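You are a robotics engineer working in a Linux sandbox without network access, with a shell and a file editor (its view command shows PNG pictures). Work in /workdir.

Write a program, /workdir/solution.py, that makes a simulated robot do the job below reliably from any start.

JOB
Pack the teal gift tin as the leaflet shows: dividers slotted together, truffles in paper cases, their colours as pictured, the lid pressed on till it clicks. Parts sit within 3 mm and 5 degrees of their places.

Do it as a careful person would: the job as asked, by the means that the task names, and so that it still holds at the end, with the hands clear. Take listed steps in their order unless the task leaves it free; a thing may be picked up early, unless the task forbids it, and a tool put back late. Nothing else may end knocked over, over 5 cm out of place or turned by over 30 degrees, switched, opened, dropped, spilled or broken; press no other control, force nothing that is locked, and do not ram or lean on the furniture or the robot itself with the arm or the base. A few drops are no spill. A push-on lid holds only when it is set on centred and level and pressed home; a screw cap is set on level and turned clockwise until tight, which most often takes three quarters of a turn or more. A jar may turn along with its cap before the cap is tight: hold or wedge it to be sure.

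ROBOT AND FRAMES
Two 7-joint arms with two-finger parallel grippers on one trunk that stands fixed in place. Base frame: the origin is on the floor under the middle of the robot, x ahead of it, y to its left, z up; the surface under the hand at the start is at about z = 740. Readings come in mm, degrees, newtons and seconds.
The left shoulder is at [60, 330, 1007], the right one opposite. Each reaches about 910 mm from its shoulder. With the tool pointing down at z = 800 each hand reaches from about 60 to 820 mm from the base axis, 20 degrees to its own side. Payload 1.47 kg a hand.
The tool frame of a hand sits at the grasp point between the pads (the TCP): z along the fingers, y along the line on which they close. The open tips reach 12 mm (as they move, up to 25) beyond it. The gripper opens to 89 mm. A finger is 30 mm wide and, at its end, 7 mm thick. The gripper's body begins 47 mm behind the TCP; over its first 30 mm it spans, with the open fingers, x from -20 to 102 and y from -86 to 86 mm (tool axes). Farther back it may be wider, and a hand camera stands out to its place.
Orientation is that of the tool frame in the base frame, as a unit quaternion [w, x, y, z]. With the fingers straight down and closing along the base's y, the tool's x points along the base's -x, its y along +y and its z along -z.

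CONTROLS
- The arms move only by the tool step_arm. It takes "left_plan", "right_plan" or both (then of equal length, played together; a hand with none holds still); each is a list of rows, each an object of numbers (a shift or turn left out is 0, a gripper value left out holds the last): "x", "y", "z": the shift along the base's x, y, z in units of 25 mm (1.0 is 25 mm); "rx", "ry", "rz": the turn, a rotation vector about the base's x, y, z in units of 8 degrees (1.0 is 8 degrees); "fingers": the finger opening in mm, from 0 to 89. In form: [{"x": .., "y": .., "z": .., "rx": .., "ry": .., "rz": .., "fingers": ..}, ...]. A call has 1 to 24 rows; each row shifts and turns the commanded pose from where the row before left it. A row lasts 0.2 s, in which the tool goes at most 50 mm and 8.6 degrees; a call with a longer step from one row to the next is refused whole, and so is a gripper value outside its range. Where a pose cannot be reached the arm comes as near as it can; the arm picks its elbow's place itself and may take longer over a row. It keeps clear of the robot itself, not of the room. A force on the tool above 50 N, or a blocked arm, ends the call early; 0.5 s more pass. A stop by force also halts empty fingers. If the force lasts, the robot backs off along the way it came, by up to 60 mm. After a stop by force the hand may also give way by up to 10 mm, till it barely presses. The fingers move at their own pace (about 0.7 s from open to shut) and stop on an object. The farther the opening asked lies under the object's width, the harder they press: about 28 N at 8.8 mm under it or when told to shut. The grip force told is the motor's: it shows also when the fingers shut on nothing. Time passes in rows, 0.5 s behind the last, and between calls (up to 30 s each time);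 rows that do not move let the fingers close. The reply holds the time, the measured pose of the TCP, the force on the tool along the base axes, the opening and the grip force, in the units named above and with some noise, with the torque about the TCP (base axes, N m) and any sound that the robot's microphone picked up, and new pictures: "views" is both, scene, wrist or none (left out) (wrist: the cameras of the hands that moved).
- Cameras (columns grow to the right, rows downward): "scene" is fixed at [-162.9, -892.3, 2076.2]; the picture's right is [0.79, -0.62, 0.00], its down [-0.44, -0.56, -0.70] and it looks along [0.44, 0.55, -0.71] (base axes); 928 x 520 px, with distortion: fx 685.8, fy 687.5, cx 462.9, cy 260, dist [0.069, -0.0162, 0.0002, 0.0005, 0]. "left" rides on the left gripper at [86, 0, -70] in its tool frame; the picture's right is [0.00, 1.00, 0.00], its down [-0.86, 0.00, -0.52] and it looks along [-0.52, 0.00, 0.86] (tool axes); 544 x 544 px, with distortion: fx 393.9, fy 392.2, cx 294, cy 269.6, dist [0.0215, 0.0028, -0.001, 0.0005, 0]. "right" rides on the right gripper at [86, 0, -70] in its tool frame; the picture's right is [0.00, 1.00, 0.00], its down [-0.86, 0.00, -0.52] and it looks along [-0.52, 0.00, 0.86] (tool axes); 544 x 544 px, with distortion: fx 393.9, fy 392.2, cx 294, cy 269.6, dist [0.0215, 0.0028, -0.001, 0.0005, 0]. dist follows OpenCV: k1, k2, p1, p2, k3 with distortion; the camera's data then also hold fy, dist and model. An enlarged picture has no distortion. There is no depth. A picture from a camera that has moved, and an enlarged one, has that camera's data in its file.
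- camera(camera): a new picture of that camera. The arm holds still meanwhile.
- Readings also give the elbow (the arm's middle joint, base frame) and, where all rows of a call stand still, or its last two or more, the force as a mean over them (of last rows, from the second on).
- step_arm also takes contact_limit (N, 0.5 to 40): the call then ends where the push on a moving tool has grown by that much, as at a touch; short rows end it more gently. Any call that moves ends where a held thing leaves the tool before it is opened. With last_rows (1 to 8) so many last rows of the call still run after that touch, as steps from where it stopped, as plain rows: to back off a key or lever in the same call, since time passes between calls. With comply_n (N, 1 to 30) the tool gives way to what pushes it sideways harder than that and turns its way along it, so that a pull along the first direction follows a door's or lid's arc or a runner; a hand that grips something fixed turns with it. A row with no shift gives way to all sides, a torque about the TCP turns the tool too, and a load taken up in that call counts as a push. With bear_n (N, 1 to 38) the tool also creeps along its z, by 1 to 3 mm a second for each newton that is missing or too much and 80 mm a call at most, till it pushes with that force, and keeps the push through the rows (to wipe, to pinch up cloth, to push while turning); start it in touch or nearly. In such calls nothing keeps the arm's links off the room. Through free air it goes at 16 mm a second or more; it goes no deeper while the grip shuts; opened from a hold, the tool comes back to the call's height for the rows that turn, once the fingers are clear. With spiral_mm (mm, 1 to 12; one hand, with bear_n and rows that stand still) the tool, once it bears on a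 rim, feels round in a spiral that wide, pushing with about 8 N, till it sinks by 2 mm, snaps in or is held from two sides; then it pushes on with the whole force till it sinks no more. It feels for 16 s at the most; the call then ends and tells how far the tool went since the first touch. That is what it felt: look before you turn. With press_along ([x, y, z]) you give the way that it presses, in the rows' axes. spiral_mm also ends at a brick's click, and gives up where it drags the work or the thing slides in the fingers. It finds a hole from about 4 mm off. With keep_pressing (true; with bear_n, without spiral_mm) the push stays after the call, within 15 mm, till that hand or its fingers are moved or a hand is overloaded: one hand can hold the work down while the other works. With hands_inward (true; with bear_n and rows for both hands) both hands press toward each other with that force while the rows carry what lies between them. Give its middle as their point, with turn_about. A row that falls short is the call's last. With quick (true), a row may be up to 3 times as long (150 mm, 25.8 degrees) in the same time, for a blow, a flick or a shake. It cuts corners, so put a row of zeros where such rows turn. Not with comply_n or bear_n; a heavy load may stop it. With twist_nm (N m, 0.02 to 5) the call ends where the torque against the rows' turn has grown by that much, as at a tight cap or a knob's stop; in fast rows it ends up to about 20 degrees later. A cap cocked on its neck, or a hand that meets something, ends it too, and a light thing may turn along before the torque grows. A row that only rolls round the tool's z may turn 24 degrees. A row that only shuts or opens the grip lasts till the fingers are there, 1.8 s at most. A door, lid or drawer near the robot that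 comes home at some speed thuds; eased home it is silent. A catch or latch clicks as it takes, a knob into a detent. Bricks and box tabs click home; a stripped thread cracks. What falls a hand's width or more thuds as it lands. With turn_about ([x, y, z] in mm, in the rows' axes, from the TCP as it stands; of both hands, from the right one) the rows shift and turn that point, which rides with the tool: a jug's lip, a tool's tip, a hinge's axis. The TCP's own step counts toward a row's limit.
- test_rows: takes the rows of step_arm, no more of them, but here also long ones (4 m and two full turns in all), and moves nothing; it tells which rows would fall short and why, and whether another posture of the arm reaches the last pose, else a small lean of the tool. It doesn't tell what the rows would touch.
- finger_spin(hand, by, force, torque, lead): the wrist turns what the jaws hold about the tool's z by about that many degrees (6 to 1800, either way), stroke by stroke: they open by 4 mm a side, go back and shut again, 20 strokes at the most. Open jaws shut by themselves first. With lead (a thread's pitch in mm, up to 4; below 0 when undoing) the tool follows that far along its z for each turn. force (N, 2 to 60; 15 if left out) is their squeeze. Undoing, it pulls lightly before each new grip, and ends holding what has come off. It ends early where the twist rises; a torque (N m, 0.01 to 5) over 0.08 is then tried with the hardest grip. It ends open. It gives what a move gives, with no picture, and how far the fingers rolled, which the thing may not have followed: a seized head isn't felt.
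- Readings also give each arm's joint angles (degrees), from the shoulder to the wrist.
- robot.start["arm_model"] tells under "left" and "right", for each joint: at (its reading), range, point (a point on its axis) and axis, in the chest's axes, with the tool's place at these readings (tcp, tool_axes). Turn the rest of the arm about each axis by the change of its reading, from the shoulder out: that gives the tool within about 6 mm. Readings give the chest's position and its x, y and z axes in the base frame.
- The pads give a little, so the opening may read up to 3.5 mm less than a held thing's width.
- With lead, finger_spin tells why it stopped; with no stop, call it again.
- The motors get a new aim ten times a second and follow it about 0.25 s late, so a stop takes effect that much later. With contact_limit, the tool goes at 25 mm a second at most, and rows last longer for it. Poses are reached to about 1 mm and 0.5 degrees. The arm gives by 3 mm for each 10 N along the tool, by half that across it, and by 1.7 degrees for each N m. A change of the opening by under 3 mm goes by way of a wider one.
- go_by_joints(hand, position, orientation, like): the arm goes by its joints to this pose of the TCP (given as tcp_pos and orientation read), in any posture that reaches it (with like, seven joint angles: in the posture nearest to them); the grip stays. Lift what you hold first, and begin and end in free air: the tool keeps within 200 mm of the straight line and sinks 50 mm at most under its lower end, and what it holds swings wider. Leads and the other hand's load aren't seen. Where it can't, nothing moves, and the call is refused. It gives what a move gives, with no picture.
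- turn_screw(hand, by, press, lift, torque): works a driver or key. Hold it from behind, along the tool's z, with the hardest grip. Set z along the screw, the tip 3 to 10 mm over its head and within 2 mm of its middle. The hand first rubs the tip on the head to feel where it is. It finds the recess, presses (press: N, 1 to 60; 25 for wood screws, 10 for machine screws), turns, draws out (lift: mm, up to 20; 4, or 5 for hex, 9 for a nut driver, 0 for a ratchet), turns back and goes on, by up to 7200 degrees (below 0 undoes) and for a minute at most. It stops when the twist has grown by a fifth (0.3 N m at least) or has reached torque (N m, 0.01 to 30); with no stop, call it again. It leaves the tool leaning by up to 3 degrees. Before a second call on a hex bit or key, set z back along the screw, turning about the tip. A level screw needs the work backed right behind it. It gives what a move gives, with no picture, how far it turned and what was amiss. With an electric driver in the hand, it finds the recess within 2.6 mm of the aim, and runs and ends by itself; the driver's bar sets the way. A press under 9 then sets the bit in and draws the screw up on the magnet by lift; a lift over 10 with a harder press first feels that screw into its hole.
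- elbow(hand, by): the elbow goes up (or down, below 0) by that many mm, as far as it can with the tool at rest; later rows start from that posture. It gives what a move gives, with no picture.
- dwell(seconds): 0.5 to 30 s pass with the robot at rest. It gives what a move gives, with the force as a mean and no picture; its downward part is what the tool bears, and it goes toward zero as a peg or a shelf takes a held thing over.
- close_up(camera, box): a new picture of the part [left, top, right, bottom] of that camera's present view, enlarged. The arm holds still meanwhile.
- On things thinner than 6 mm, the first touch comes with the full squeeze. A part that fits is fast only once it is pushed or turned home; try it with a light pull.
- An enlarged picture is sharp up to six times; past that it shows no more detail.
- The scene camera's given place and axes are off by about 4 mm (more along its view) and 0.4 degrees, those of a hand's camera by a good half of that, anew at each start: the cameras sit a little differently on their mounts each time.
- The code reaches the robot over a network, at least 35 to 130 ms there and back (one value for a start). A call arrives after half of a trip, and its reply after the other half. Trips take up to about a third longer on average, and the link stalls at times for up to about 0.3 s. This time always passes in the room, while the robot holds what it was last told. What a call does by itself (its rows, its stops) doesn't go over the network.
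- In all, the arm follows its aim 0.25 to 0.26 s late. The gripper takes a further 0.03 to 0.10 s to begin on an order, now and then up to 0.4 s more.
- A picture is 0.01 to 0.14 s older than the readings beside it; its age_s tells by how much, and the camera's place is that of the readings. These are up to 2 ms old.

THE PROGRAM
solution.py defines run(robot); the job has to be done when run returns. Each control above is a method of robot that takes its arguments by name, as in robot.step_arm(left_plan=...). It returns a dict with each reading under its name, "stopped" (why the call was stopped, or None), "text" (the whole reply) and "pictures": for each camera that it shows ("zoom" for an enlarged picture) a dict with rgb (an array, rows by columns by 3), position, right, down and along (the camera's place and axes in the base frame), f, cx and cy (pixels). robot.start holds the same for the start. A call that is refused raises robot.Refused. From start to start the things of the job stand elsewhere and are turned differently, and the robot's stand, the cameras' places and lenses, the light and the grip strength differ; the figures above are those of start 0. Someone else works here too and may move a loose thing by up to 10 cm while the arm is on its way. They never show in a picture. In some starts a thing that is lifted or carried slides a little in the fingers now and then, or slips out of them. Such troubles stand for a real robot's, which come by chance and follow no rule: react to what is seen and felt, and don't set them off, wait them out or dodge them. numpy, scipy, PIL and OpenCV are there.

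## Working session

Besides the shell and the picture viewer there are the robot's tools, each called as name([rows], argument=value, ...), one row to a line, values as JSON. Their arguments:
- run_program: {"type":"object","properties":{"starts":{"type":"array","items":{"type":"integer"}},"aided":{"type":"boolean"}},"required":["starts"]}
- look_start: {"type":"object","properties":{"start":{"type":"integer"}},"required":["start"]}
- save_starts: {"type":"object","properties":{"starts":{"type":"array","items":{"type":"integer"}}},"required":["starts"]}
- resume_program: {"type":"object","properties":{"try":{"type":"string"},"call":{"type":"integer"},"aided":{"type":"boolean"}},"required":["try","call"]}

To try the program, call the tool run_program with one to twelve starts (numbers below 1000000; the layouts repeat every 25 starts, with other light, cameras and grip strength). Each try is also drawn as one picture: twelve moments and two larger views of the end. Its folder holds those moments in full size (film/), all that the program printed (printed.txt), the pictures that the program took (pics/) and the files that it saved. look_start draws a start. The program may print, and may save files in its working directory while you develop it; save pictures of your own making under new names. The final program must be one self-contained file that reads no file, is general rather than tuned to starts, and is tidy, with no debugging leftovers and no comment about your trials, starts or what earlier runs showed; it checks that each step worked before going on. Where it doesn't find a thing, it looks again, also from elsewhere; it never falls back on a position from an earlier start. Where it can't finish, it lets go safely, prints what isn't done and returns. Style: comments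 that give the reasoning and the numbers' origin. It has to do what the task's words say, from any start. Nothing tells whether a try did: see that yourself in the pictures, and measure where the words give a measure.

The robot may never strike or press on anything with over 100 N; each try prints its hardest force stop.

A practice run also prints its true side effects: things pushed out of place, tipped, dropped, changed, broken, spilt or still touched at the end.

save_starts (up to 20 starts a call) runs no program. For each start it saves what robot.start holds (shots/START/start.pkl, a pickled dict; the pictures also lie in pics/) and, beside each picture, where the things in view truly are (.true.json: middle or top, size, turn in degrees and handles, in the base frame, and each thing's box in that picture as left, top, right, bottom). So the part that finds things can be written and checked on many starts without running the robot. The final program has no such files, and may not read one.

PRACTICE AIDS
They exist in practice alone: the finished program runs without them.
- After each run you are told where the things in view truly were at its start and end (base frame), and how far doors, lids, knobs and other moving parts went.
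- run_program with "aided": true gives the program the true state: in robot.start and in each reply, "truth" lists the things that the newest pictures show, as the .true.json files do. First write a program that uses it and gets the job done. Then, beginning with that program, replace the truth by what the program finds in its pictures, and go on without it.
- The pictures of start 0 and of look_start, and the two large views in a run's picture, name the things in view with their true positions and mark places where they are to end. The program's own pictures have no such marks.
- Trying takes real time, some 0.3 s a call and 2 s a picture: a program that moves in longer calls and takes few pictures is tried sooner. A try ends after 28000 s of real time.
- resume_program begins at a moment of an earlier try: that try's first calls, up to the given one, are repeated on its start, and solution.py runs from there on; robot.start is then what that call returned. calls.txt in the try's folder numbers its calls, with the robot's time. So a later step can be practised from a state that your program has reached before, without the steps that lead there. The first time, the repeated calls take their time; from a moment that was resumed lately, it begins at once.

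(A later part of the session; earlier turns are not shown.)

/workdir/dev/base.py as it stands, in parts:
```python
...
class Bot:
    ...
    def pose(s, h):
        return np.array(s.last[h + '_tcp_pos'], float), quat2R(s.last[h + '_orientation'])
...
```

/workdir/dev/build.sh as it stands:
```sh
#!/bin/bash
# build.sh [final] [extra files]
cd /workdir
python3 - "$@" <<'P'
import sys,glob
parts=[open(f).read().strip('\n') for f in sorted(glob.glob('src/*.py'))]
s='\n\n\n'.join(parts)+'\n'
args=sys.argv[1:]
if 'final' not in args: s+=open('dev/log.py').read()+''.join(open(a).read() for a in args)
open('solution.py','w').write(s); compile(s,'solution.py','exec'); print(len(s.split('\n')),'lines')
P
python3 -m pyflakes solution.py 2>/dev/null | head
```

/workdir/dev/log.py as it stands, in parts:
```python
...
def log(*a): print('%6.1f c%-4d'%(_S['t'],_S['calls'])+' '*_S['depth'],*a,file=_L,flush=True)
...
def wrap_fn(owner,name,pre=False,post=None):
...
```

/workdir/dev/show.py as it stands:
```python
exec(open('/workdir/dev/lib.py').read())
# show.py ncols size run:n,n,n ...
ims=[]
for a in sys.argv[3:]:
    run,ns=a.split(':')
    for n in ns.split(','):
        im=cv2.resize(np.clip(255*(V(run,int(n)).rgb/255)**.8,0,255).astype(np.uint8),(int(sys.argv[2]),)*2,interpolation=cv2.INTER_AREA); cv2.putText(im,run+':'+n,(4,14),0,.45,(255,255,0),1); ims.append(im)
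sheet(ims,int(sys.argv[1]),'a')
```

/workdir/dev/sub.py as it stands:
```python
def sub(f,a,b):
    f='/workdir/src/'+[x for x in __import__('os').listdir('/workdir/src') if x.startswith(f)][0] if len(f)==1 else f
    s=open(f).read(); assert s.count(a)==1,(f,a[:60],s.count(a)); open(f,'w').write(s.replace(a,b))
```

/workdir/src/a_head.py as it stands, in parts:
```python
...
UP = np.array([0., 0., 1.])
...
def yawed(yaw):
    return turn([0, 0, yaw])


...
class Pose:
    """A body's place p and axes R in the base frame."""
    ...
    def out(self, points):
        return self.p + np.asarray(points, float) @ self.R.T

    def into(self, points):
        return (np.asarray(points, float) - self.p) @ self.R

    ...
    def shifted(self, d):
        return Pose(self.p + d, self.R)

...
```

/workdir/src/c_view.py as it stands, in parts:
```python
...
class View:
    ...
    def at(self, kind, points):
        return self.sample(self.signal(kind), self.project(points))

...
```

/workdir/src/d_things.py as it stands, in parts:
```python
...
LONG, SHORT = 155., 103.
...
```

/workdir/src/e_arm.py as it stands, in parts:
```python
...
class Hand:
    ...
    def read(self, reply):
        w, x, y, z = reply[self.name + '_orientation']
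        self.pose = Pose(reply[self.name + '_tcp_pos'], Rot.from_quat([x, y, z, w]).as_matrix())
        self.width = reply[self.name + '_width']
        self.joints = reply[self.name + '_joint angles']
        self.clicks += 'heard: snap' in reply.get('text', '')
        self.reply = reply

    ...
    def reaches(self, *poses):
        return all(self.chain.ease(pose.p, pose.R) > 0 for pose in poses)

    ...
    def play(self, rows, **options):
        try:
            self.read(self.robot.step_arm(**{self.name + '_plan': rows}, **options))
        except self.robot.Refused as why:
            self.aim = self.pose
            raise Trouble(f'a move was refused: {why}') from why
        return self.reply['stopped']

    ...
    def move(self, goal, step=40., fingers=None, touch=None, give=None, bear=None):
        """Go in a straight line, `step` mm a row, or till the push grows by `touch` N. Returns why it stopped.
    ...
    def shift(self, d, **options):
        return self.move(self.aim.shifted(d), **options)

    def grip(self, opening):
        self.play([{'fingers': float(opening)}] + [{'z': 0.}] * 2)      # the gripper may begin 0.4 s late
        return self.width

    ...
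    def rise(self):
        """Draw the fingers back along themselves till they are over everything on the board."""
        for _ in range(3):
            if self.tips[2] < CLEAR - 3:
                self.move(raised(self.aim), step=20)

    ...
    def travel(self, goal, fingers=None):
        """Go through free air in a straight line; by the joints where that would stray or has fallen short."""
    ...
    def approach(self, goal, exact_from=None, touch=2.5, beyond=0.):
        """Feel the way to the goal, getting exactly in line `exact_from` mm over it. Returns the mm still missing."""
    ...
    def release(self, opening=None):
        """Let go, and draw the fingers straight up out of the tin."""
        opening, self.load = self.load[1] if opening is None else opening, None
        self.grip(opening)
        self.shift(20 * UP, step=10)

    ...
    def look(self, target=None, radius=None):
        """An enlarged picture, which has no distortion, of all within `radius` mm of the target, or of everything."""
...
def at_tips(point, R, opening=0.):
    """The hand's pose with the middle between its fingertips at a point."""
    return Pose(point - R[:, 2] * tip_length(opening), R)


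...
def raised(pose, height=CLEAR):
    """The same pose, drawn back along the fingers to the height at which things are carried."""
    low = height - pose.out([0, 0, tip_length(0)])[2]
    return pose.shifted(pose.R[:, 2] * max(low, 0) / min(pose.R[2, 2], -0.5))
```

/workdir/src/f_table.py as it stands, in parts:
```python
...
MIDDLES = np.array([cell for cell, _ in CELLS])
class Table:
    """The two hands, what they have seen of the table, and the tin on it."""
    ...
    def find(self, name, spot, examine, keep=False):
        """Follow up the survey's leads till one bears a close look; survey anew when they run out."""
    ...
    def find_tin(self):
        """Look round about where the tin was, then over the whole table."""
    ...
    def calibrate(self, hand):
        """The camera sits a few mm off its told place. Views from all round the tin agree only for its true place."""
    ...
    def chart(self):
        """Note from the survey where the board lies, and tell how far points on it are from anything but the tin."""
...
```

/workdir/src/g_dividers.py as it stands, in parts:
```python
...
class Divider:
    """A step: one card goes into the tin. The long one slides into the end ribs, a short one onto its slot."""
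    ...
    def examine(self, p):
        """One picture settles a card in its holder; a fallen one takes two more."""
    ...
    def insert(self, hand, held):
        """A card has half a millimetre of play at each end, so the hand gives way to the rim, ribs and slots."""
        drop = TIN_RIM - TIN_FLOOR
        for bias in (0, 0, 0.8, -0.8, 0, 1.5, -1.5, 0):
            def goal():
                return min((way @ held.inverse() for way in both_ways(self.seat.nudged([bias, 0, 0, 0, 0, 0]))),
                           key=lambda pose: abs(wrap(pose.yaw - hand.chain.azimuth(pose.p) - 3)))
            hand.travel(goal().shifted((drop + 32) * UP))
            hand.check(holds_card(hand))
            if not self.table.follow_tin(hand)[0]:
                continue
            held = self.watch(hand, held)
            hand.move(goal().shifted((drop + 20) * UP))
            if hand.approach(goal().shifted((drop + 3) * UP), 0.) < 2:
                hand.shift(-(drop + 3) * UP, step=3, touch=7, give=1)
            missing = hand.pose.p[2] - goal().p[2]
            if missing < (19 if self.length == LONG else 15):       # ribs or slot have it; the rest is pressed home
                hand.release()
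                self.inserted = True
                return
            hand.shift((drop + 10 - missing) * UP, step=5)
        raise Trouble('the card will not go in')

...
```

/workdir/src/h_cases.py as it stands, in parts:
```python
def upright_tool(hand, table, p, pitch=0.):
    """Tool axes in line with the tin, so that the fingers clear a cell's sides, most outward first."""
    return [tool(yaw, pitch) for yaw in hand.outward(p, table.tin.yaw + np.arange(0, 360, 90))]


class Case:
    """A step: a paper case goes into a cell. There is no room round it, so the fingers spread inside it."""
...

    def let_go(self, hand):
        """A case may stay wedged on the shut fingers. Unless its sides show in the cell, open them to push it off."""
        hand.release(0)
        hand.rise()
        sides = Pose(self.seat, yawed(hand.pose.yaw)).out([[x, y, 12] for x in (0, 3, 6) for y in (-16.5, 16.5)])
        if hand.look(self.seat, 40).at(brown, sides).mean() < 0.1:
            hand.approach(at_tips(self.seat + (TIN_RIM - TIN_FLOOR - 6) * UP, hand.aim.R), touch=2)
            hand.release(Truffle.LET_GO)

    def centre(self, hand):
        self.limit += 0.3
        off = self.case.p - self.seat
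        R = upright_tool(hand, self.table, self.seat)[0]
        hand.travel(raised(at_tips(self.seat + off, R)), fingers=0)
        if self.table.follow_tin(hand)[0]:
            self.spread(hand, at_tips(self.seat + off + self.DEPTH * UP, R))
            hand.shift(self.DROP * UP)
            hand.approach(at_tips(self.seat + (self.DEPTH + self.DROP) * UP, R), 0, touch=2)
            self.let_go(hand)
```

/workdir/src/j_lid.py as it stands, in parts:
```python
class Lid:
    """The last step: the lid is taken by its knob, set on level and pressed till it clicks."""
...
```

```bash
cd /workdir; grep -n "" runs/043_start32/log.txt | grep -A32 "> take paper case 3" | cut -c1-220 | head -40; rm -f v/a.png; python3 dev/show.py 3 420 043_start32:56,57,58; for f in runs/03[4-9]*/log.txt runs/041*/log.txt; do awk -v f=$f '/> insert/{ins=1} /> press/{ins=0} ins&&/short by/{split($0,a,"short by "); if(a[2]+0>4){p=1; v=a[2]}} p&&/= inspect/{n=index($0,"l["); print f,v,substr($0,n,90); p=0}' $f; done
```

```text
136: 521.1 c306  > take paper case 3
137: 525.1 c308   = fit_case (v055) (<504.7,531.1,753.5 y0.0 t0.0> 0.96) TRUE paper case [505.0, 531.0, 763.0] y172.0 t0
138: 533.3 c312   = push left tips [504.3 530.9 772.8] short by -1.2
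139: 542.5 c319   = push left tips [506.1 532.7 762.9] short by 0.6
140: 542.5 c319   = approach left <504.7,531.1,786.3 y-2.6 t0.0> 12 -> 0.94 err [1.4 1.6]
141: 543.9 c320   = grip left 14.00 -> 14.90 0.1N
142: 547.1 c322  = take -> left 
143: 547.1 c322  > put paper case 3 left
144: 554.6 c328   = follow_tin  left -> (True v056) <531.0,186.5,753.3 y-2.7 t0.1> TRUE paper case [586.0, 211.0, 835.0] y170.0 t0
145: 564.1 c334   = approach left <584.4,210.2,802.5 y-2.7 t0.0> 5 -> 0.37 err [-0.7  0.3]
146: 564.1 c334   > let_go paper case 3 left
147: 565.7 c335    = grip left 0 -> 0.20 22.7N
148: 571.5 c339    = approach left <584.4,210.2,816.5 y-2.6 t0.0> -> -0.13 err [ 0.2 -0.3]
149: 577.5 c340    = grip left 35.00 -> 36.40 0.1N
150: 582.4 c344  = inspect  -> v058 TRUE tin [532.0, 187.0, 776.0] y-3.0 (est-true [-0.7 -0.6]); l[ 0  0 19] y0 t0 s[26 -1 20] y0 t0 s[-26   0  19] y0 t4 pa[-1 -1  9] pa[ 26 -18  36] pa[-1  0  9]
151: 582.4 c344  = done paper case 3 v058 False [ 5.7 -7.3] t61
152: 586.2 c346  = inspect  -> v059 TRUE tin [532.0, 187.0, 776.0] y-3.0 (est-true [-0.5 -0.9]); l[ 0  0 19] y0 t0 s[26 -1 20] y0 t0 s[-26   0  19] y0 t4 pa[-1 -1  9] pa[ 26 -18  36] pa[-1  0  9]
153: 586.2 c346  = done paper case 3 v059 False [ 5.7 -7.2] t60
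154: 589.1 c348  = inspect  -> v060 TRUE tin [532.0, 187.0, 776.0] y-3.0 (est-true [-0.5 -0.8]); l[ 0  0 19] y0 t0 s[26 -1 20] y0 t0 s[-26   0  19] y0 t4 pa[-1 -1  9] pa[ 26 -18  36] pa[-1  0  9]
155: 589.1 c348  = done paper case 3 v060 False [ 5.9 -6.9] t62
156: 592.0 c350  = inspect  -> v061 TRUE tin [532.0, 187.0, 776.0] y-3.0 (est-true [-0.5 -0.9]); l[ 0  0 19] y0 t0 s[26 -1 20] y0 t0 s[-26   0  19] y0 t4 pa[-1 -1  9] pa[ 26 -18  36] pa[-1  0  9]
157: 592.0 c350  = done paper case 3 v061 False [ 6.1 -6.8] t62
158: 595.4 c352  = inspect  -> v062 TRUE tin [532.0, 187.0, 776.0] y-3.0 (est-true [-0.5 -0.8]); l[ 0  0 19] y0 t0 s[26 -1 20] y0 t0 s[-26   0  19] y0 t4 pa[-1 -1  9] pa[ 26 -18  36] pa[-1  0  9]
159: 595.4 c352  = done paper case 3 v062 False [ 5.8 -6.8] t62
160: 598.2 c354  = inspect  -> v063 TRUE tin [532.0, 187.0, 776.0] y-3.0 (est-true [-0.5 -0.8]); l[ 0  0 19] y0 t0 s[26 -1 20] y0 t0 s[-26   0  19] y0 t4 pa[-1 -1  9] pa[ 26 -18  36] pa[-1  0  9]
161: 598.2 c354  = done paper case 3 v063 False [ 5.9 -7.1] t61
162: 601.1 c356  = inspect  -> v064 TRUE tin [532.0, 187.0, 776.0] y-3.0 (est-true [-0.5 -0.9]); l[ 0  0 19] y0 t0 s[26 -1 20] y0 t0 s[-26   0  19] y0 t4 pa[-1 -1  9] pa[ 26 -18  36] pa[-1  0  9]
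163: 601.1 c356  = done paper case 3 v064 False [ 5.8 -7. ] t62
164: 604.0 c358  = inspect  -> v065 TRUE tin [532.0, 187.0, 776.0] y-3.0 (est-true [-0.5 -0.8]); l[ 0  0 19] y0 t0 s[26 -1 20] y0 t0 s[-26   0  19] y0 t4 pa[-1 -1  9] pa[ 26 -18  36] pa[-1  0  9]
165: 604.0 c358  = done paper case 3 v065 False [ 6.3 -6.8] t62
166: 607.3 c360  = inspect  -> v066 TRUE tin [532.0, 187.0, 776.0] y-3.0 (est-true [-0.5 -0.9]); l[ 0  0 19] y0 t0 s[26 -1 20] y0 t0 s[-26   0  19] y0 t4 pa[-1 -1  9] pa[ 26 -18  36] pa[-1  0  9]
167: 607.3 c360  = done paper case 3 v066 False [ 5.7 -7. ] t62
runs/036_start1/log.txt 7.4 l[ 0  0 19] y0 t0 s[26  0 19] y0 t0
runs/037_start9/log.txt 12.0 l[ 0  0 19] y0 t0 s[26  0 20] y1 t0
runs/038_start1/log.txt 11.1 l[ 0  0 19] y0 t0 s[26  0 19] y0 t0
runs/038_start24/log.txt 4.3 l[ 0  0 19] y0 t0 s[26  0 20] y0 t0
runs/039_start12/log.txt 9.2 l[ 0  1 19] y0 t0 s[26  0 19] y0 t0
runs/039_start6/log.txt 10.0 l[ 1  0 19] y0 t0 s[26  0 19] y0 t4
runs/041_start32/log.txt 12.6 l[ 0  0 19] y0 t0 s[26 -4 39] y0 t24
runs/041_start36/log.txt 10.5 l[ 0  0 19] y0 t0 s[26  0 19] y1 t0
runs/041_start40/log.txt 15.0 l[ 1  0 19] y0 t0 s[26 -1 19] y0 t4
runs/041_start40/log.txt 12.0 l[ 0  0 19] y0 t0 s[-26   0  20] y-1 t0 s[26  0 19] y0 t3
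```

View /workdir/v/a.png

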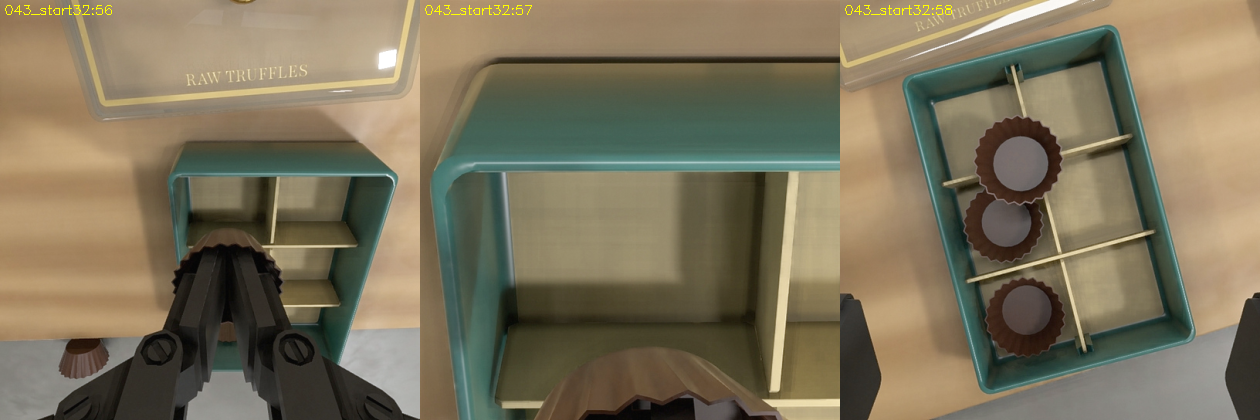

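```bash
cd /workdir; grep -A22 "> take paper case 3" runs/041_start40/log.txt | cut -c1-200 | head -16; cat > /tmp/x1.py <<'P'

def where(hand,tag):
    hand.look(hand.tips,60)
    t=min((t for t in _S['truth'] if 'case' in t['name']),key=lambda t:np.linalg.norm(np.array(t['centre'])-hand.tips),default=None)
    if t is None: log(tag,'none'); return False
    q=hand.pose.into(t['centre']); log('##',tag,'w%.1f'%hand.width,'case in tool',q.round(1),'z',t['centre'][2],'tilt',t['tilt']); return t['centre'][2]>770
def _run(robot):
    table=Table(robot); table.find_tin(); table.chart(); table.calibrate(table.left)
    c=Case(table,'c',MIDDLES[0]); k=0
    for n in range(5):
        try: hand,case=table.find('paper case',spot_cases,c.examine)
        except Trouble: break
        if hand is not table.left or case.tilt>1: continue
        for rep in range(3):
            grasp=at_tips(case.p+c.DEPTH*UP,upright_tool(hand,table,case.p)[0])
            if not hand.reaches(grasp,raised(grasp)): break
            hand.travel(raised(grasp),fingers=0); hand.approach(grasp.shifted(-(7,4,9)[rep]*UP),12,touch=6); hand.grip(14); hand.shift(25*UP,step=5)
            where(hand,'spread %d'%rep); hand.move(grasp.shifted(3.5*UP),step=5); hand.grip(0); hand.shift(25*UP,step=10)
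            if where(hand,'shut'):
                k+=1; s=k%3
                if s==0:
                    for i in range(2):
                        hand.play([{'z':1.},{'z':0.},{'z':-1.},{'z':0.}]*2,quick=True)
                        if not where(hand,'shaken'): break
                elif s==1:
                    for o in (8,20,30,50,89):
                        hand.move(grasp.shifted(3.5*UP),step=10); hand.grip(o); hand.grip(0 if o<25 else o); hand.shift(25*UP,step=10)
                        if not where(hand,'opened %d'%o): break
                else:
                    hand.move(grasp.shifted(3.5*UP),step=10); hand.grip(89); hand.shift(25*UP,step=10); where(hand,'opened 89')
                if where(hand,'end'):
                    hand.grip(89); hand.robot.dwell(seconds=3); where(hand,'waited')
            hand.rise(); hand.grip(89)
            r=c.examine(case.p)
            if r is None or r[1].tilt>1: break
            case=r[1]
P
dev/build.sh /tmp/x1.py
```

```text
 471.4 c285  > take paper case 3
 475.6 c287   = fit_case (v047) (<577.7,323.6,753.5 y-0.0 t0.0> 0.96) TRUE paper case [578.0, 323.0, 763.0] y-61.0 t0
 487.9 c295   = approach left <577.7,323.6,793.3 y-22.6 t0.0> 6.50 -> 0.04 err [1.3 0.5]
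 489.3 c296   = grip left 14.00 -> 13.50 0.2N
 492.2 c298  = take -> left 
 492.2 c298  > put paper case 3 left
 500.1 c305   = follow_tin  left -> (True v048) <555.4,119.0,753.3 y67.4 t0.1> TRUE paper case [553.0, 177.0, 831.0] y-58.0 t3
 507.1 c309   = approach left <551.3,177.3,802.6 y-22.6 t0.0> 5 -> -0.01 err [-0.7  1. ]
 508.6 c310   = grip left 0 -> 0.10 22.4N
 515.1 c316  = inspect  -> v049 TRUE tin [556.0, 119.0, 776.0] y-113.0 (est-true [-0.3 -0. ]); l[ 0  0 19] y0 t0 s[-26   0  20] y-1 t0 s[26  0 19] y0 t2 pa[-4 -1 24]t34 pa[ 0  1 10] pa[-1 -1 10]
 515.1 c316  = done paper case 2 v049 False [-1.5 -8.8] t35
 519.1 c318  = inspect  -> v050 TRUE tin [556.0, 119.0, 776.0] y-113.0 (est-true [-0.3 -0. ]); l[ 0  0 19] y0 t0 s[-26   0  20] y-1 t0 s[26  0 19] y0 t2 pa[-4 -1 24]t34 pa[ 0  1 10] pa[-1 -1 10]
 519.1 c318  = done paper case 2 v050 False [-1.5 -9. ] t32
 522.5 c320  = inspect  -> v051 TRUE tin [556.0, 119.0, 776.0] y-113.0 (est-true [-0.3 -0. ]); l[ 0  0 19] y0 t0 s[-26   0  20] y-1 t0 s[26  0 19] y0 t2 pa[-4 -1 24]t34 pa[ 0  1 10] pa[-1 -1 10]
 522.5 c320  = done paper case 2 v051 False [-1.4 -9.2] t33
 526.2 c322  = inspect  -> v052 TRUE tin [556.0, 119.0, 776.0] y-113.0 (est-true [-0.3 -0. ]); l[ 0  0 19] y0 t0 s[-26   0  20] y-1 t0 s[26  0 19] y0 t2 pa[-4 -1 24]t34 pa[ 0  1 10] pa[-1 -1 10]
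1991 lines
```

run_program(starts=[1,9,13], aided=true)

```text
start 1: the program ran to its end; ended at 603 s after 406 calls; force stops 0; side effects: none; picture: runs/044_start1/film.png
truly, at the start (base frame, mm): gift tin middle [590.0, -65.0, 776.0], turned 20.0 degrees; long divider middle [836.0, 161.0, 771.0], turned -89.0 degrees; short divider middle [764.0, 160.0, 771.0], turned -89.0 degrees; short divider middle [800.0, 160.0, 771.0], turned -89.0 degrees; paper case middle [613.0, 236.0, 763.0], turned -110.0 degrees; dark truffle middle [761.0, -233.0, 774.0], turned -89.0 degrees; paper case middle [629.0, 78.0, 763.0], turned 4.0 degrees; coconut truffle middle [701.0, -233.0, 774.0], turned -39.0 degrees; paper case middle [727.0, 306.0, 763.0], turned 166.0 degrees; pistachio truffle middle [762.0, -349.0, 774.0], turned 11.0 degrees; paper case middle [612.0, 314.0, 763.0], turned 62.0 degrees; pistachio truffle middle [702.0, -291.0, 774.0], turned 61.0 degrees; paper case middle [546.0, 157.0, 763.0], turned 139.0 degrees; coconut truffle middle [702.0, -349.0, 774.0], turned 111.0 degrees; paper case middle [534.0, 68.0, 763.0], turned -43.0 degrees; dark truffle middle [762.0, -291.0, 774.0], turned 161.0 degrees
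truly, at the end (base frame, mm): gift tin middle [606.0, -41.0, 776.0], turned 69.0 degrees; long divider middle [836.0, 161.0, 771.0], turned -89.0 degrees; short divider middle [764.0, 160.0, 771.0], turned -89.0 degrees; short divider middle [800.0, 160.0, 771.0], turned -89.0 degrees; paper case middle [609.0, 237.0, 763.0], turned -115.0 degrees; dark truffle middle [761.0, -233.0, 774.0], turned -89.0 degrees; paper case middle [627.0, 60.0, 763.0], turned 16.0 degrees; coconut truffle middle [701.0, -233.0, 774.0], turned -39.0 degrees; paper case middle [725.0, 304.0, 763.0], turned 159.0 degrees; pistachio truffle middle [762.0, -349.0, 774.0], turned 11.0 degrees; paper case middle [623.0, 308.0, 763.0], turned 22.0 degrees; pistachio truffle middle [702.0, -291.0, 774.0], turned 61.0 degrees; paper case middle [546.0, 157.0, 763.0], turned 139.0 degrees; coconut truffle middle [702.0, -349.0, 774.0], turned 111.0 degrees; paper case middle [534.0, 68.0, 763.0], turned -43.0 degrees; dark truffle middle [762.0, -291.0, 774.0], turned 161.0 degrees
t=603 calls=406 pics=81

start 9: the program ran to its end; ended at 422 s after 283 calls; force stops 0; side effects: none; picture: runs/044_start9/film.png
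truly, at the start (base frame, mm): gift tin middle [539.0, 10.0, 776.0], turned -90.0 degrees; long divider middle [745.0, 225.0, 771.0], turned -90.0 degrees; short divider middle [673.0, 225.0, 771.0], turned -90.0 degrees; short divider middle [709.0, 225.0, 771.0], turned -90.0 degrees; paper case middle [552.0, 133.0, 763.0], turned -169.0 degrees; dark truffle middle [664.0, -167.0, 774.0], turned -90.0 degrees; paper case middle [440.0, 94.0, 763.0], turned -71.0 degrees; coconut truffle middle [604.0, -167.0, 774.0], turned -40.0 degrees; paper case middle [533.0, 252.0, 763.0], turned -62.0 degrees; pistachio truffle middle [664.0, -283.0, 774.0], turned 10.0 degrees; paper case middle [454.0, 319.0, 763.0], turned -116.0 degrees; pistachio truffle middle [604.0, -225.0, 774.0], turned 60.0 degrees; paper case middle [453.0, 190.0, 763.0], turned -32.0 degrees; coconut truffle middle [604.0, -283.0, 774.0], turned 110.0 degrees; paper case middle [637.0, 360.0, 763.0], turned -4.0 degrees; dark truffle middle [664.0, -225.0, 774.0], turned 160.0 degrees
truly, at the end (base frame, mm): gift tin middle [539.0, 10.0, 776.0], turned -90.0 degrees; long divider middle [745.0, 225.0, 771.0], turned -90.0 degrees; short divider middle [673.0, 225.0, 771.0], turned -90.0 degrees; short divider middle [709.0, 225.0, 771.0], turned -90.0 degrees; paper case middle [552.0, 132.0, 763.0], turned -176.0 degrees; paper case middle [439.0, 104.0, 763.0], turned -72.0 degrees; paper case middle [532.0, 252.0, 763.0], turned -68.0 degrees; pistachio truffle middle [664.0, -283.0, 774.0], turned 10.0 degrees; paper case middle [524.0, 373.0, 763.0], turned -110.0 degrees; paper case middle [453.0, 192.0, 763.0], turned -36.0 degrees; paper case middle [637.0, 360.0, 763.0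], turned -4.0 degrees; dark truffle middle [664.0, -225.0, 774.0], turned 160.0 degrees; clear lid middle [699.0, 10.0, 771.0], turned -90.0 degrees; beech pastry board middle [614.0, 10.0, 747.0], turned -90.0 degrees; card holder middle [709.0, 225.0, 760.0], turned -90.0 degrees; shallow dish middle [634.0, -225.0, 764.0], turned -90.0 degrees
t=422 calls=283 pics=61

start 13: the program ran to its end; ended at 484 s after 313 calls; force stops 0; side effects: none; picture: runs/044_start13/film.png
truly, at the start (base frame, mm): gift tin middle [519.0, 53.0, 776.0], turned -2.0 degrees; long divider middle [745.0, 225.0, 771.0], turned -90.0 degrees; short divider middle [673.0, 225.0, 771.0], turned -90.0 degrees; short divider middle [709.0, 225.0, 771.0], turned -90.0 degrees; paper case middle [529.0, 160.0, 763.0], turned -90.0 degrees; dark truffle middle [664.0, -167.0, 774.0], turned -90.0 degrees; paper case middle [596.0, 365.0, 763.0], turned 42.0 degrees; coconut truffle middle [604.0, -167.0, 774.0], turned -40.0 degrees; paper case middle [436.0, 191.0, 763.0], turned -129.0 degrees; pistachio truffle middle [664.0, -283.0, 774.0], turned 10.0 degrees; paper case middle [690.0, 321.0, 763.0], turned 113.0 degrees; pistachio truffle middle [604.0, -225.0, 774.0], turned 60.0 degrees; paper case middle [547.0, 227.0, 763.0], turned 59.0 degrees; coconut truffle middle [604.0, -283.0, 774.0], turned 110.0 degrees; paper case middle [456.0, 356.0, 763.0], turned -78.0 degrees; dark truffle middle [664.0, -225.0, 774.0], turned 160.0 degrees
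truly, at the end (base frame, mm): gift tin middle [519.0, 53.0, 776.0], turned -2.0 degrees; long divider middle [745.0, 225.0, 771.0], turned -90.0 degrees; short divider middle [673.0, 225.0, 771.0], turned -90.0 degrees; short divider middle [709.0, 225.0, 771.0], turned -90.0 degrees; paper case middle [527.0, 162.0, 763.0], turned -80.0 degrees; dark truffle middle [664.0, -167.0, 774.0], turned -90.0 degrees; paper case middle [593.0, 360.0, 763.0], turned 34.0 degrees; coconut truffle middle [604.0, -167.0, 774.0], turned -40.0 degrees; paper case middle [436.0, 188.0, 763.0], turned -135.0 degrees; pistachio truffle middle [664.0, -283.0, 774.0], turned 10.0 degrees; paper case middle [687.0, 322.0, 763.0], turned 104.0 degrees; pistachio truffle middle [604.0, -225.0, 774.0], turned 60.0 degrees; paper case middle [544.0, 226.0, 763.0], turned 68.0 degrees; coconut truffle middle [604.0, -283.0, 774.0], turned 110.0 degrees; paper case middle [456.0, 356.0, 763.0], turned -78.0 degrees; dark truffle middle [664.0, -225.0, 774.0], turned 160.0 degrees
t=484 calls=313 pics=63
```

```bash
cd /workdir; grep -h "##\|SLIP\|Error" runs/044_*/log.txt | cut -c1-150
```

```text
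 131.9 c68   ## spread 0 w14.8 case in tool [ 0.2 -0.2 23.7] z 786.0 tilt 0
 136.5 c72   ## shut w0.0 case in tool [-0.6  1.3 56.9] z 763.0 tilt 0
 222.2 c123  ## spread 1 w14.5 case in tool [ 0.5 -0.1 26.3] z 789.0 tilt 0
 226.9 c127  ## shut w0.0 case in tool [ 1.1  0.1 59.7] z 763.0 tilt 0
 249.5 c143  ## spread 2 w14.3 case in tool [ 0.5  0.5 24.4] z 785.0 tilt 0
 254.3 c147  ## shut w0.0 case in tool [ 0.6  1.  25.3] z 796.0 tilt 8
 260.2 c152  ## opened 8 w0.2 case in tool [ 2.  -3.3 59.2] z 763.0 tilt 0
 260.2 c153  ## end w0.2 case in tool [ 2.  -3.3 59.2] z 763.0 tilt 0
 282.1 c165  ## spread 0 w14.1 case in tool [ 0.2  0.2 24.1] z 788.0 tilt 0
 286.7 c169  ## shut w0.3 case in tool [ 1.7 -2.3 57.7] z 763.0 tilt 0
 308.9 c185  ## spread 1 w13.9 case in tool [-0.1 -0.4 26.1] z 789.0 tilt 0
 313.6 c189  ## shut w0.0 case in tool [-1.2 -0.3 57.9] z 763.0 tilt 0
 336.2 c205  ## spread 2 w13.9 case in tool [-0.4  0.8 24.4] z 785.0 tilt 0
 340.8 c209  ## shut w0.2 case in tool [-0.3  0.7 25.7] z 795.0 tilt 8
 346.2 c213  ## opened 89 w88.7 case in tool [11.2  2.6 57.7] z 763.0 tilt 0
 346.2 c214  ## end w88.7 case in tool [11.2  2.6 57.7] z 763.0 tilt 0
 373.9 c235  ## spread 0 w14.9 case in tool [ 0.5  0.3 24.1] z 788.0 tilt 0
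 378.7 c239  ## shut w0.1 case in tool [ 1.6 -2.3 59.7] z 763.0 tilt 0
 396.1 c251  ## spread 1 w14.2 case in tool [ 0.   0.2 27.3] z 787.0 tilt 1
 400.9 c255  ## shut w0.0 case in tool [-1.4  1.4 59. ] z 763.0 tilt 0
 423.0 c271  ## spread 2 w14.9 case in tool [-0.3  0.6 23.7] z 786.0 tilt 0
 427.9 c275  ## shut w0.0 case in tool [-0.5  0.9 25.5] z 795.0 tilt 9
 430.3 c277  ## shaken w0.0 case in tool [-0.7  0.9 25.2] z 794.0 tilt 9
 432.6 c279  ## shaken w0.0 case in tool [-0.4  0.7 25.3] z 795.0 tilt 9
 432.6 c280  ## end w0.0 case in tool [-0.4  0.7 25.3] z 795.0 tilt 9
 438.3 c283  ## waited w88.5 case in tool [ 5.8 17.4 57.4] z 763.0 tilt 0
 461.9 c301  ## spread 0 w14.8 case in tool [ 0.   0.3 23.1] z 789.0 tilt 0
 466.6 c305  ## shut w0.0 case in tool [-1.   0.8 58.7] z 763.0 tilt 0
 488.6 c321  ## spread 1 w14.5 case in tool [ 0.7  0.1 27. ] z 789.0 tilt 0
 493.3 c325  ## shut w0.0 case in tool [ 2.5  0.1 57.4] z 763.0 tilt 0
 509.3 c336  ## spread 2 w15.0 case in tool [ 0.2 -0.2 22.3] z 788.0 tilt 0
 513.9 c340  ## shut w0.0 case in tool [-1.1  1.7 58.4] z 763.0 tilt 0
 541.8 c361  ## spread 0 w14.7 case in tool [ 0.5  0.1 23.7] z 789.0 tilt 0
 546.6 c365  ## shut w0.0 case in tool [ 0.8  0.2 58.4] z 763.0 tilt 0
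 565.1 c378  ## spread 1 w14.0 case in tool [-0.1 -0.  25.9] z 788.0 tilt 0
 570.1 c382  ## shut w0.1 case in tool [ 0.2 -0.3 57. ] z 763.0 tilt 0
 593.1 c398  ## spread 2 w14.2 case in tool [-0.5  0.3 24.7] z 783.0 tilt 0
 597.9 c402  ## shut w0.0 case in tool [-1.   1.2 60.3] z 763.0 tilt 0
  89.9 c45   ## spread 0 w14.9 case in tool [-0.5 -0.2 24.1] z 787.0 tilt 0
  95.2 c49   ## shut w0.2 case in tool [-1.1  1.3 58.3] z 763.0 tilt 0
 113.7 c61   ## spread 1 w13.8 case in tool [-0.2  0.3 27.2] z 788.0 tilt 0
 118.9 c65   ## shut w0.0 case in tool [ 1.1  0.6 58. ] z 763.0 tilt 0
 141.6 c80   ## spread 2 w14.3 case in tool [-0.1  0.1 24.4] z 785.0 tilt 0
 146.5 c84   ## shut w0.0 case in tool [-0.2 -2.1 57.8] z 763.0 tilt 0
 167.8 c98   ## spread 0 w15.0 case in tool [-0.1 -0.5 23.7] z 788.0 tilt 0
 173.1 c102  ## shut w0.0 case in tool [-0.9  0.  56.6] z 763.0 tilt 0
 196.9 c118  ## spread 1 w14.2 case in tool [ 0.4 -0.  25.9] z 789.0 tilt 1
 202.0 c122  ## shut w0.0 case in tool [-0.8 -0.4 57.6] z 763.0 tilt 0
 225.6 c138  ## spread 2 w14.7 case in tool [-0.4 -0.2 23.3] z 786.0 tilt 0
 230.5 c142  ## shut w0.0 case in tool [-1.7 -0.9 57.2] z 763.0 tilt 0
 258.0 c158  ## spread 0 w14.5 case in tool [-0.3 -0.3 23.3] z 788.0 tilt 0
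 263.2 c162  ## shut w0.2 case in tool [-0.2 -0.1 57. ] z 763.0 tilt 0
 281.5 c174  ## spread 1 w14.5 case in tool [-0.3 -0.3 26. ] z 788.0 tilt 0
 286.6 c178  ## shut w0.1 case in tool [ 0.1 -0.3 58.1] z 763.0 tilt 0
 310.5 c194  ## spread 2 w14.6 case in tool [-0.1  0.5 23.5] z 785.0 tilt 0
 315.5 c198  ## shut w0.0 case in tool [-0.2 -0.4 58.9] z 763.0 tilt 0
 335.1 c211  ## spread 0 w14.7 case in tool [-0.5 -0.1 23.5] z 787.0 tilt 0
 340.0 c215  ## shut w0.0 case in tool [-0.5 -1.1 59.3] z 763.0 tilt 0
 359.9 c228  ## spread 1 w13.7 case in tool [ 0.2  0.1 26. ] z 789.0 tilt 0
 365.3 c232  ## shut w0.0 case in tool [-0.8 -0.7 58.1] z 763.0 tilt 0
 389.1 c248  ## spread 2 w14.4 case in tool [-0.4 -0.3 23.5] z 786.0 tilt 0
 394.3 c252  ## shut w0.1 case in tool [ 1.4  2.5 57.9] z 763.0 tilt 0
 421.1 c270  ## spread 0 w14.9 case in tool [-0.  -0.5 22.9] z 788.0 tilt 4
 426.2 c274  ## shut w0.2 case in tool [ 1.8 -0.8 57.8] z 763.0 tilt 0
 449.8 c290  ## spread 1 w14.1 case in tool [ 0.   0.4 25.4] z 788.0 tilt 1
 455.1 c294  ## shut w0.0 case in tool [-0.1  0.5 57.5] z 763.0 tilt 0
 473.4 c305  ## spread 2 w14.8 case in tool [ 0.3  0.3 22.3] z 786.0 tilt 0
 478.7 c309  ## shut w0.2 case in tool [-0.3 -0.4 57.5] z 763.0 tilt 0
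  89.6 c48   ## spread 0 w14.1 case in tool [ 69.9 -53.7  48.5] z 763.0 tilt 0
  94.5 c52   ## shut w0.1 case in tool [ 69.2 -53.7  58.2] z 763.0 tilt 0
 113.9 c65   ## spread 0 w14.7 case in tool [-0.  -0.2 23.4] z 788.0 tilt 0
 119.1 c69   ## shut w0.3 case in tool [-0.3 -0.7 57.4] z 763.0 tilt 0
 136.9 c81   ## spread 1 w14.6 case in tool [-0.6  0.1 25.9] z 789.0 tilt 0
 141.9 c85   ## shut w0.0 case in tool [ 0.4  0.1 57.4] z 763.0 tilt 0
 162.6 c99   ## spread 2 w14.7 case in tool [-0.5  0.1 23.3] z 786.0 tilt 0
 167.5 c103  ## shut w0.0 case in tool [-0.2 -0.1 25.1] z 795.0 tilt 8
 173.7 c108  ## opened 8 w0.0 case in tool [-1.6  3.  57.6] z 763.0 tilt 0
 173.7 c109  ## end w0.0 case in tool [-1.6  3.  57.6] z 763.0 tilt 0
 199.2 c127  ## spread 0 w14.5 case in tool [-0.3  0.2 24.2] z 787.0 tilt 0
 204.2 c131  ## shut w0.1 case in tool [ 0.1  0.9 26.2] z 793.0 tilt 8
 209.5 c135  ## opened 89 w88.5 case in tool [  0.4 -10.9  56.7] z 763.0 tilt 0
 209.5 c136  ## end w88.5 case in tool [  0.4 -10.9  56.7] z 763.0 tilt 0
 225.7 c147  ## spread 1 w14.0 case in tool [ 0.1  0.1 26.2] z 788.0 tilt 0
 230.8 c151  ## shut w0.0 case in tool [ 0.  -0.5 56.9] z 763.0 tilt 0
 253.7 c167  ## spread 2 w14.2 case in tool [-0.4  0.2 24.2] z 788.0 tilt 0
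 258.9 c171  ## shut w0.3 case in tool [-0.7  2.6 58.7] z 763.0 tilt 0
 277.1 c183  ## spread 0 w14.8 case in tool [-0.4  0.3 23.9] z 788.0 tilt 0
 282.1 c187  ## shut w0.2 case in tool [-1.5  0.1 57.5] z 763.0 tilt 0
 304.9 c203  ## spread 1 w14.4 case in tool [-0.4  0.2 25.7] z 789.0 tilt 1
 310.1 c207  ## shut w0.0 case in tool [ 0.8  0.1 57.6] z 763.0 tilt 0
 333.2 c223  ## spread 2 w14.0 case in tool [ 0.2 -0.5 23.5] z 789.0 tilt 0
 338.4 c227  ## shut w0.1 case in tool [-1.7 -0.9 58.7] z 763.0 tilt 0
 357.4 c240  ## spread 0 w14.3 case in tool [ 0.4  0.1 24.2] z 787.0 tilt 0
 362.1 c244  ## shut w0.0 case in tool [-1.5 -1.5 57.8] z 763.0 tilt 0
 384.8 c260  ## spread 1 w13.9 case in tool [ 0.   0.1 26.1] z 788.0 tilt 0
 389.8 c264  ## shut w0.1 case in tool [-0.3 -0.2 58.1] z 763.0 tilt 0
 411.4 c275  ## spread 2 w13.8 case in tool [-0.3 -0.8 24.8] z 788.0 tilt 0
 416.6 c279  ## shut w0.2 case in tool [ 0.8 -1.7 58.5] z 763.0 tilt 0
```

```bash
cd /workdir; python3 - <<'P'
exec(open('dev/sub.py').read())
s=open('src/h_cases.py').read()
a=s.index('    def let_go'); b=s.index('    def centre')
s=s[:a]+'''    def let_go(self, hand):
        """A case may stay wedged on one finger. Till its sides show in the cell, push it off with the other one."""
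        low = hand.aim
        sides = Pose(self.seat, yawed(low.yaw)).out([[x, y, 12] for x in (0, 3, 6) for y in (-16.5, 16.5)])
        hand.release(0)
        for opening in (8, 11, 8, self.SPREAD):
            hand.rise()
            if hand.look(self.seat, 40).at(brown, sides).mean() > 0.1:
                return
            hand.approach(low.shifted(-self.DROP * UP), touch=2)
            hand.grip(opening)
            hand.release(0)

'''+s[b:]
open('src/h_cases.py','w').write(s)
sub('g','''            if missing < (19 if self.length == LONG else 15):       # ribs or slot have it; the rest is pressed home''','''            if missing < (8 if self.length == LONG else 15):        # ribs or slot have it; the rest is pressed home''')
P
cat > /tmp/x1.py <<'P'

_w=Divider.watch
def w(self,hand,held):
    r=_w(self,hand,held)
    if not getattr(self,'_bad',0) and self.length==SHORT:
        self._bad=1; return r.shifted(np.array([-3.2 if 'first' in self.name else -4,0,0]))
    return r
Divider.watch=w
_sp=Case.spread
def sp(self,hand,grasp):
    if self.case is None:
        hand.travel(raised(grasp), fingers=0); hand.approach(grasp.shifted(-9*UP),12,touch=6); hand.grip(self.SPREAD)
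    else: _sp(self,hand,grasp)
Case.spread=sp
_plan=plan
def plan(table):
    s=_plan(table); return s[:9]+s[-1:]
Lid.done=lambda s,v: True
wrap_fn(Case,'let_go',True)
P
dev/build.sh /tmp/x1.py
```

```text
1978 lines
```

run_program(starts=[32,1,13], aided=true)

```text
start 32: the program ran to its end; ended at 807 s after 467 calls; force stops 0; side effects: none; picture: runs/045_start32/film.png
truly, at the start (base frame, mm): gift tin middle [531.0, 186.0, 776.0], turned -2.0 degrees; long divider middle [745.0, 375.0, 771.0], turned -90.0 degrees; short divider middle [673.0, 375.0, 771.0], turned -90.0 degrees; short divider middle [709.0, 375.0, 771.0], turned -90.0 degrees; paper case middle [482.0, 453.0, 763.0], turned 63.0 degrees; dark truffle middle [664.0, -17.0, 774.0], turned -90.0 degrees; paper case middle [418.0, 351.0, 757.0], turned -82.0 degrees; coconut truffle middle [604.0, -17.0, 774.0], turned -40.0 degrees; paper case middle [567.0, 458.0, 763.0], turned -166.0 degrees; pistachio truffle middle [664.0, -133.0, 774.0], turned 10.0 degrees; paper case middle [505.0, 531.0, 763.0], turned 172.0 degrees; pistachio truffle middle [604.0, -75.0, 774.0], turned 60.0 degrees; paper case middle [807.0, 415.0, 756.0], turned -75.0 degrees; coconut truffle middle [604.0, -133.0, 774.0], turned 110.0 degrees; paper case middle [641.0, 487.0, 763.0], turned 112.0 degrees; dark truffle middle [664.0, -75.0, 774.0], turned 160.0 degrees
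truly, at the end (base frame, mm): gift tin middle [531.0, 184.0, 776.0], turned -3.0 degrees; long divider middle [532.0, 184.0, 773.0], turned -3.0 degrees; short divider middle [505.0, 186.0, 773.0], turned -92.0 degrees; short divider middle [557.0, 183.0, 773.0], turned -91.0 degrees; paper case middle [531.0, 211.0, 769.0], turned 67.0 degrees; dark truffle middle [664.0, -17.0, 774.0], turned -90.0 degrees; paper case middle [581.0, 156.0, 769.0], turned -43.0 degrees; coconut truffle middle [604.0, -17.0, 774.0], turned -40.0 degrees; paper case middle [478.0, 161.0, 769.0], turned -167.0 degrees; pistachio truffle middle [664.0, -133.0, 774.0], turned 10.0 degrees; paper case middle [586.0, 208.0, 769.0], turned 176.0 degrees; pistachio truffle middle [604.0, -75.0, 774.0], turned 60.0 degrees; paper case middle [529.0, 159.0, 769.0], turned -74.0 degrees; coconut truffle middle [604.0, -133.0, 774.0], turned 110.0 degrees; paper case middle [481.0, 212.0, 769.0], turned 108.0 degrees; dark truffle middle [664.0, -75.0, 774.0], turned 160.0 degrees
The tin is packed.
t=807 calls=467 pics=72

start 1: the program ran to its end; ended at 971 s after 606 calls; force stops 0; side effects: none; picture: runs/045_start1/film.png
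truly, at the start (base frame, mm): gift tin middle [590.0, -65.0, 776.0], turned 20.0 degrees; long divider middle [836.0, 161.0, 771.0], turned -89.0 degrees; short divider middle [764.0, 160.0, 771.0], turned -89.0 degrees; short divider middle [800.0, 160.0, 771.0], turned -89.0 degrees; paper case middle [613.0, 236.0, 763.0], turned -110.0 degrees; dark truffle middle [761.0, -233.0, 774.0], turned -89.0 degrees; paper case middle [629.0, 78.0, 763.0], turned 4.0 degrees; coconut truffle middle [701.0, -233.0, 774.0], turned -39.0 degrees; paper case middle [727.0, 306.0, 763.0], turned 166.0 degrees; pistachio truffle middle [762.0, -349.0, 774.0], turned 11.0 degrees; paper case middle [612.0, 314.0, 763.0], turned 62.0 degrees; pistachio truffle middle [702.0, -291.0, 774.0], turned 61.0 degrees; paper case middle [546.0, 157.0, 763.0], turned 139.0 degrees; coconut truffle middle [702.0, -349.0, 774.0], turned 111.0 degrees; paper case middle [534.0, 68.0, 763.0], turned -43.0 degrees; dark truffle middle [762.0, -291.0, 774.0], turned 161.0 degrees
truly, at the end (base frame, mm): gift tin middle [615.0, -39.0, 776.0], turned 60.0 degrees; long divider middle [615.0, -40.0, 773.0], turned -120.0 degrees; short divider middle [602.0, -62.0, 773.0], turned -30.0 degrees; short divider middle [628.0, -17.0, 773.0], turned -31.0 degrees; paper case middle [591.0, -26.0, 769.0], turned -106.0 degrees; dark truffle middle [761.0, -233.0, 774.0], turned -89.0 degrees; paper case middle [565.0, -71.0, 769.0], turned 6.0 degrees; coconut truffle middle [701.0, -233.0, 774.0], turned -39.0 degrees; paper case middle [618.0, 20.0, 769.0], turned 166.0 degrees; pistachio truffle middle [762.0, -349.0, 774.0], turned 11.0 degrees; paper case middle [664.0, -7.0, 769.0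], turned 64.0 degrees; pistachio truffle middle [702.0, -291.0, 774.0], turned 61.0 degrees; paper case middle [636.0, -52.0, 769.0], turned 145.0 degrees; coconut truffle middle [702.0, -349.0, 774.0], turned 111.0 degrees; paper case middle [610.0, -97.0, 769.0], turned -42.0 degrees; dark truffle middle [762.0, -291.0, 774.0], turned 161.0 degrees
The tin is packed.
t=971 calls=606 pics=108

start 13: the program ran to its end; ended at 796 s after 461 calls; force stops 0; side effects: none; picture: runs/045_start13/film.png
truly, at the start (base frame, mm): gift tin middle [519.0, 53.0, 776.0], turned -2.0 degrees; long divider middle [745.0, 225.0, 771.0], turned -90.0 degrees; short divider middle [673.0, 225.0, 771.0], turned -90.0 degrees; short divider middle [709.0, 225.0, 771.0], turned -90.0 degrees; paper case middle [529.0, 160.0, 763.0], turned -90.0 degrees; dark truffle middle [664.0, -167.0, 774.0], turned -90.0 degrees; paper case middle [596.0, 365.0, 763.0], turned 42.0 degrees; coconut truffle middle [604.0, -167.0, 774.0], turned -40.0 degrees; paper case middle [436.0, 191.0, 763.0], turned -129.0 degrees; pistachio truffle middle [664.0, -283.0, 774.0], turned 10.0 degrees; paper case middle [690.0, 321.0, 763.0], turned 113.0 degrees; pistachio truffle middle [604.0, -225.0, 774.0], turned 60.0 degrees; paper case middle [547.0, 227.0, 763.0], turned 59.0 degrees; coconut truffle middle [604.0, -283.0, 774.0], turned 110.0 degrees; paper case middle [456.0, 356.0, 763.0], turned -78.0 degrees; dark truffle middle [664.0, -225.0, 774.0], turned 160.0 degrees
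truly, at the end (base frame, mm): gift tin middle [518.0, 52.0, 776.0], turned -2.0 degrees; long divider middle [518.0, 52.0, 773.0], turned -2.0 degrees; short divider middle [492.0, 53.0, 773.0], turned 88.0 degrees; short divider middle [544.0, 51.0, 773.0], turned -92.0 degrees; paper case middle [464.0, 27.0, 769.0], turned -86.0 degrees; dark truffle middle [664.0, -167.0, 774.0], turned -90.0 degrees; paper case middle [570.0, 76.0, 769.0], turned 36.0 degrees; coconut truffle middle [604.0, -167.0, 774.0], turned -40.0 degrees; paper case middle [517.0, 25.0, 769.0], turned -132.0 degrees; pistachio truffle middle [664.0, -283.0, 774.0], turned 10.0 degrees; paper case middle [466.0, 80.0, 769.0], turned 108.0 degrees; pistachio truffle middle [604.0, -225.0, 774.0], turned 60.0 degrees; paper case middle [517.0, 78.0, 769.0], turned 63.0 degrees; coconut truffle middle [604.0, -283.0, 774.0], turned 110.0 degrees; paper case middle [568.0, 24.0, 769.0], turned -74.0 degrees; dark truffle middle [664.0, -225.0, 774.0], turned 160.0 degrees
The tin is packed.
t=796 calls=461 pics=76
```

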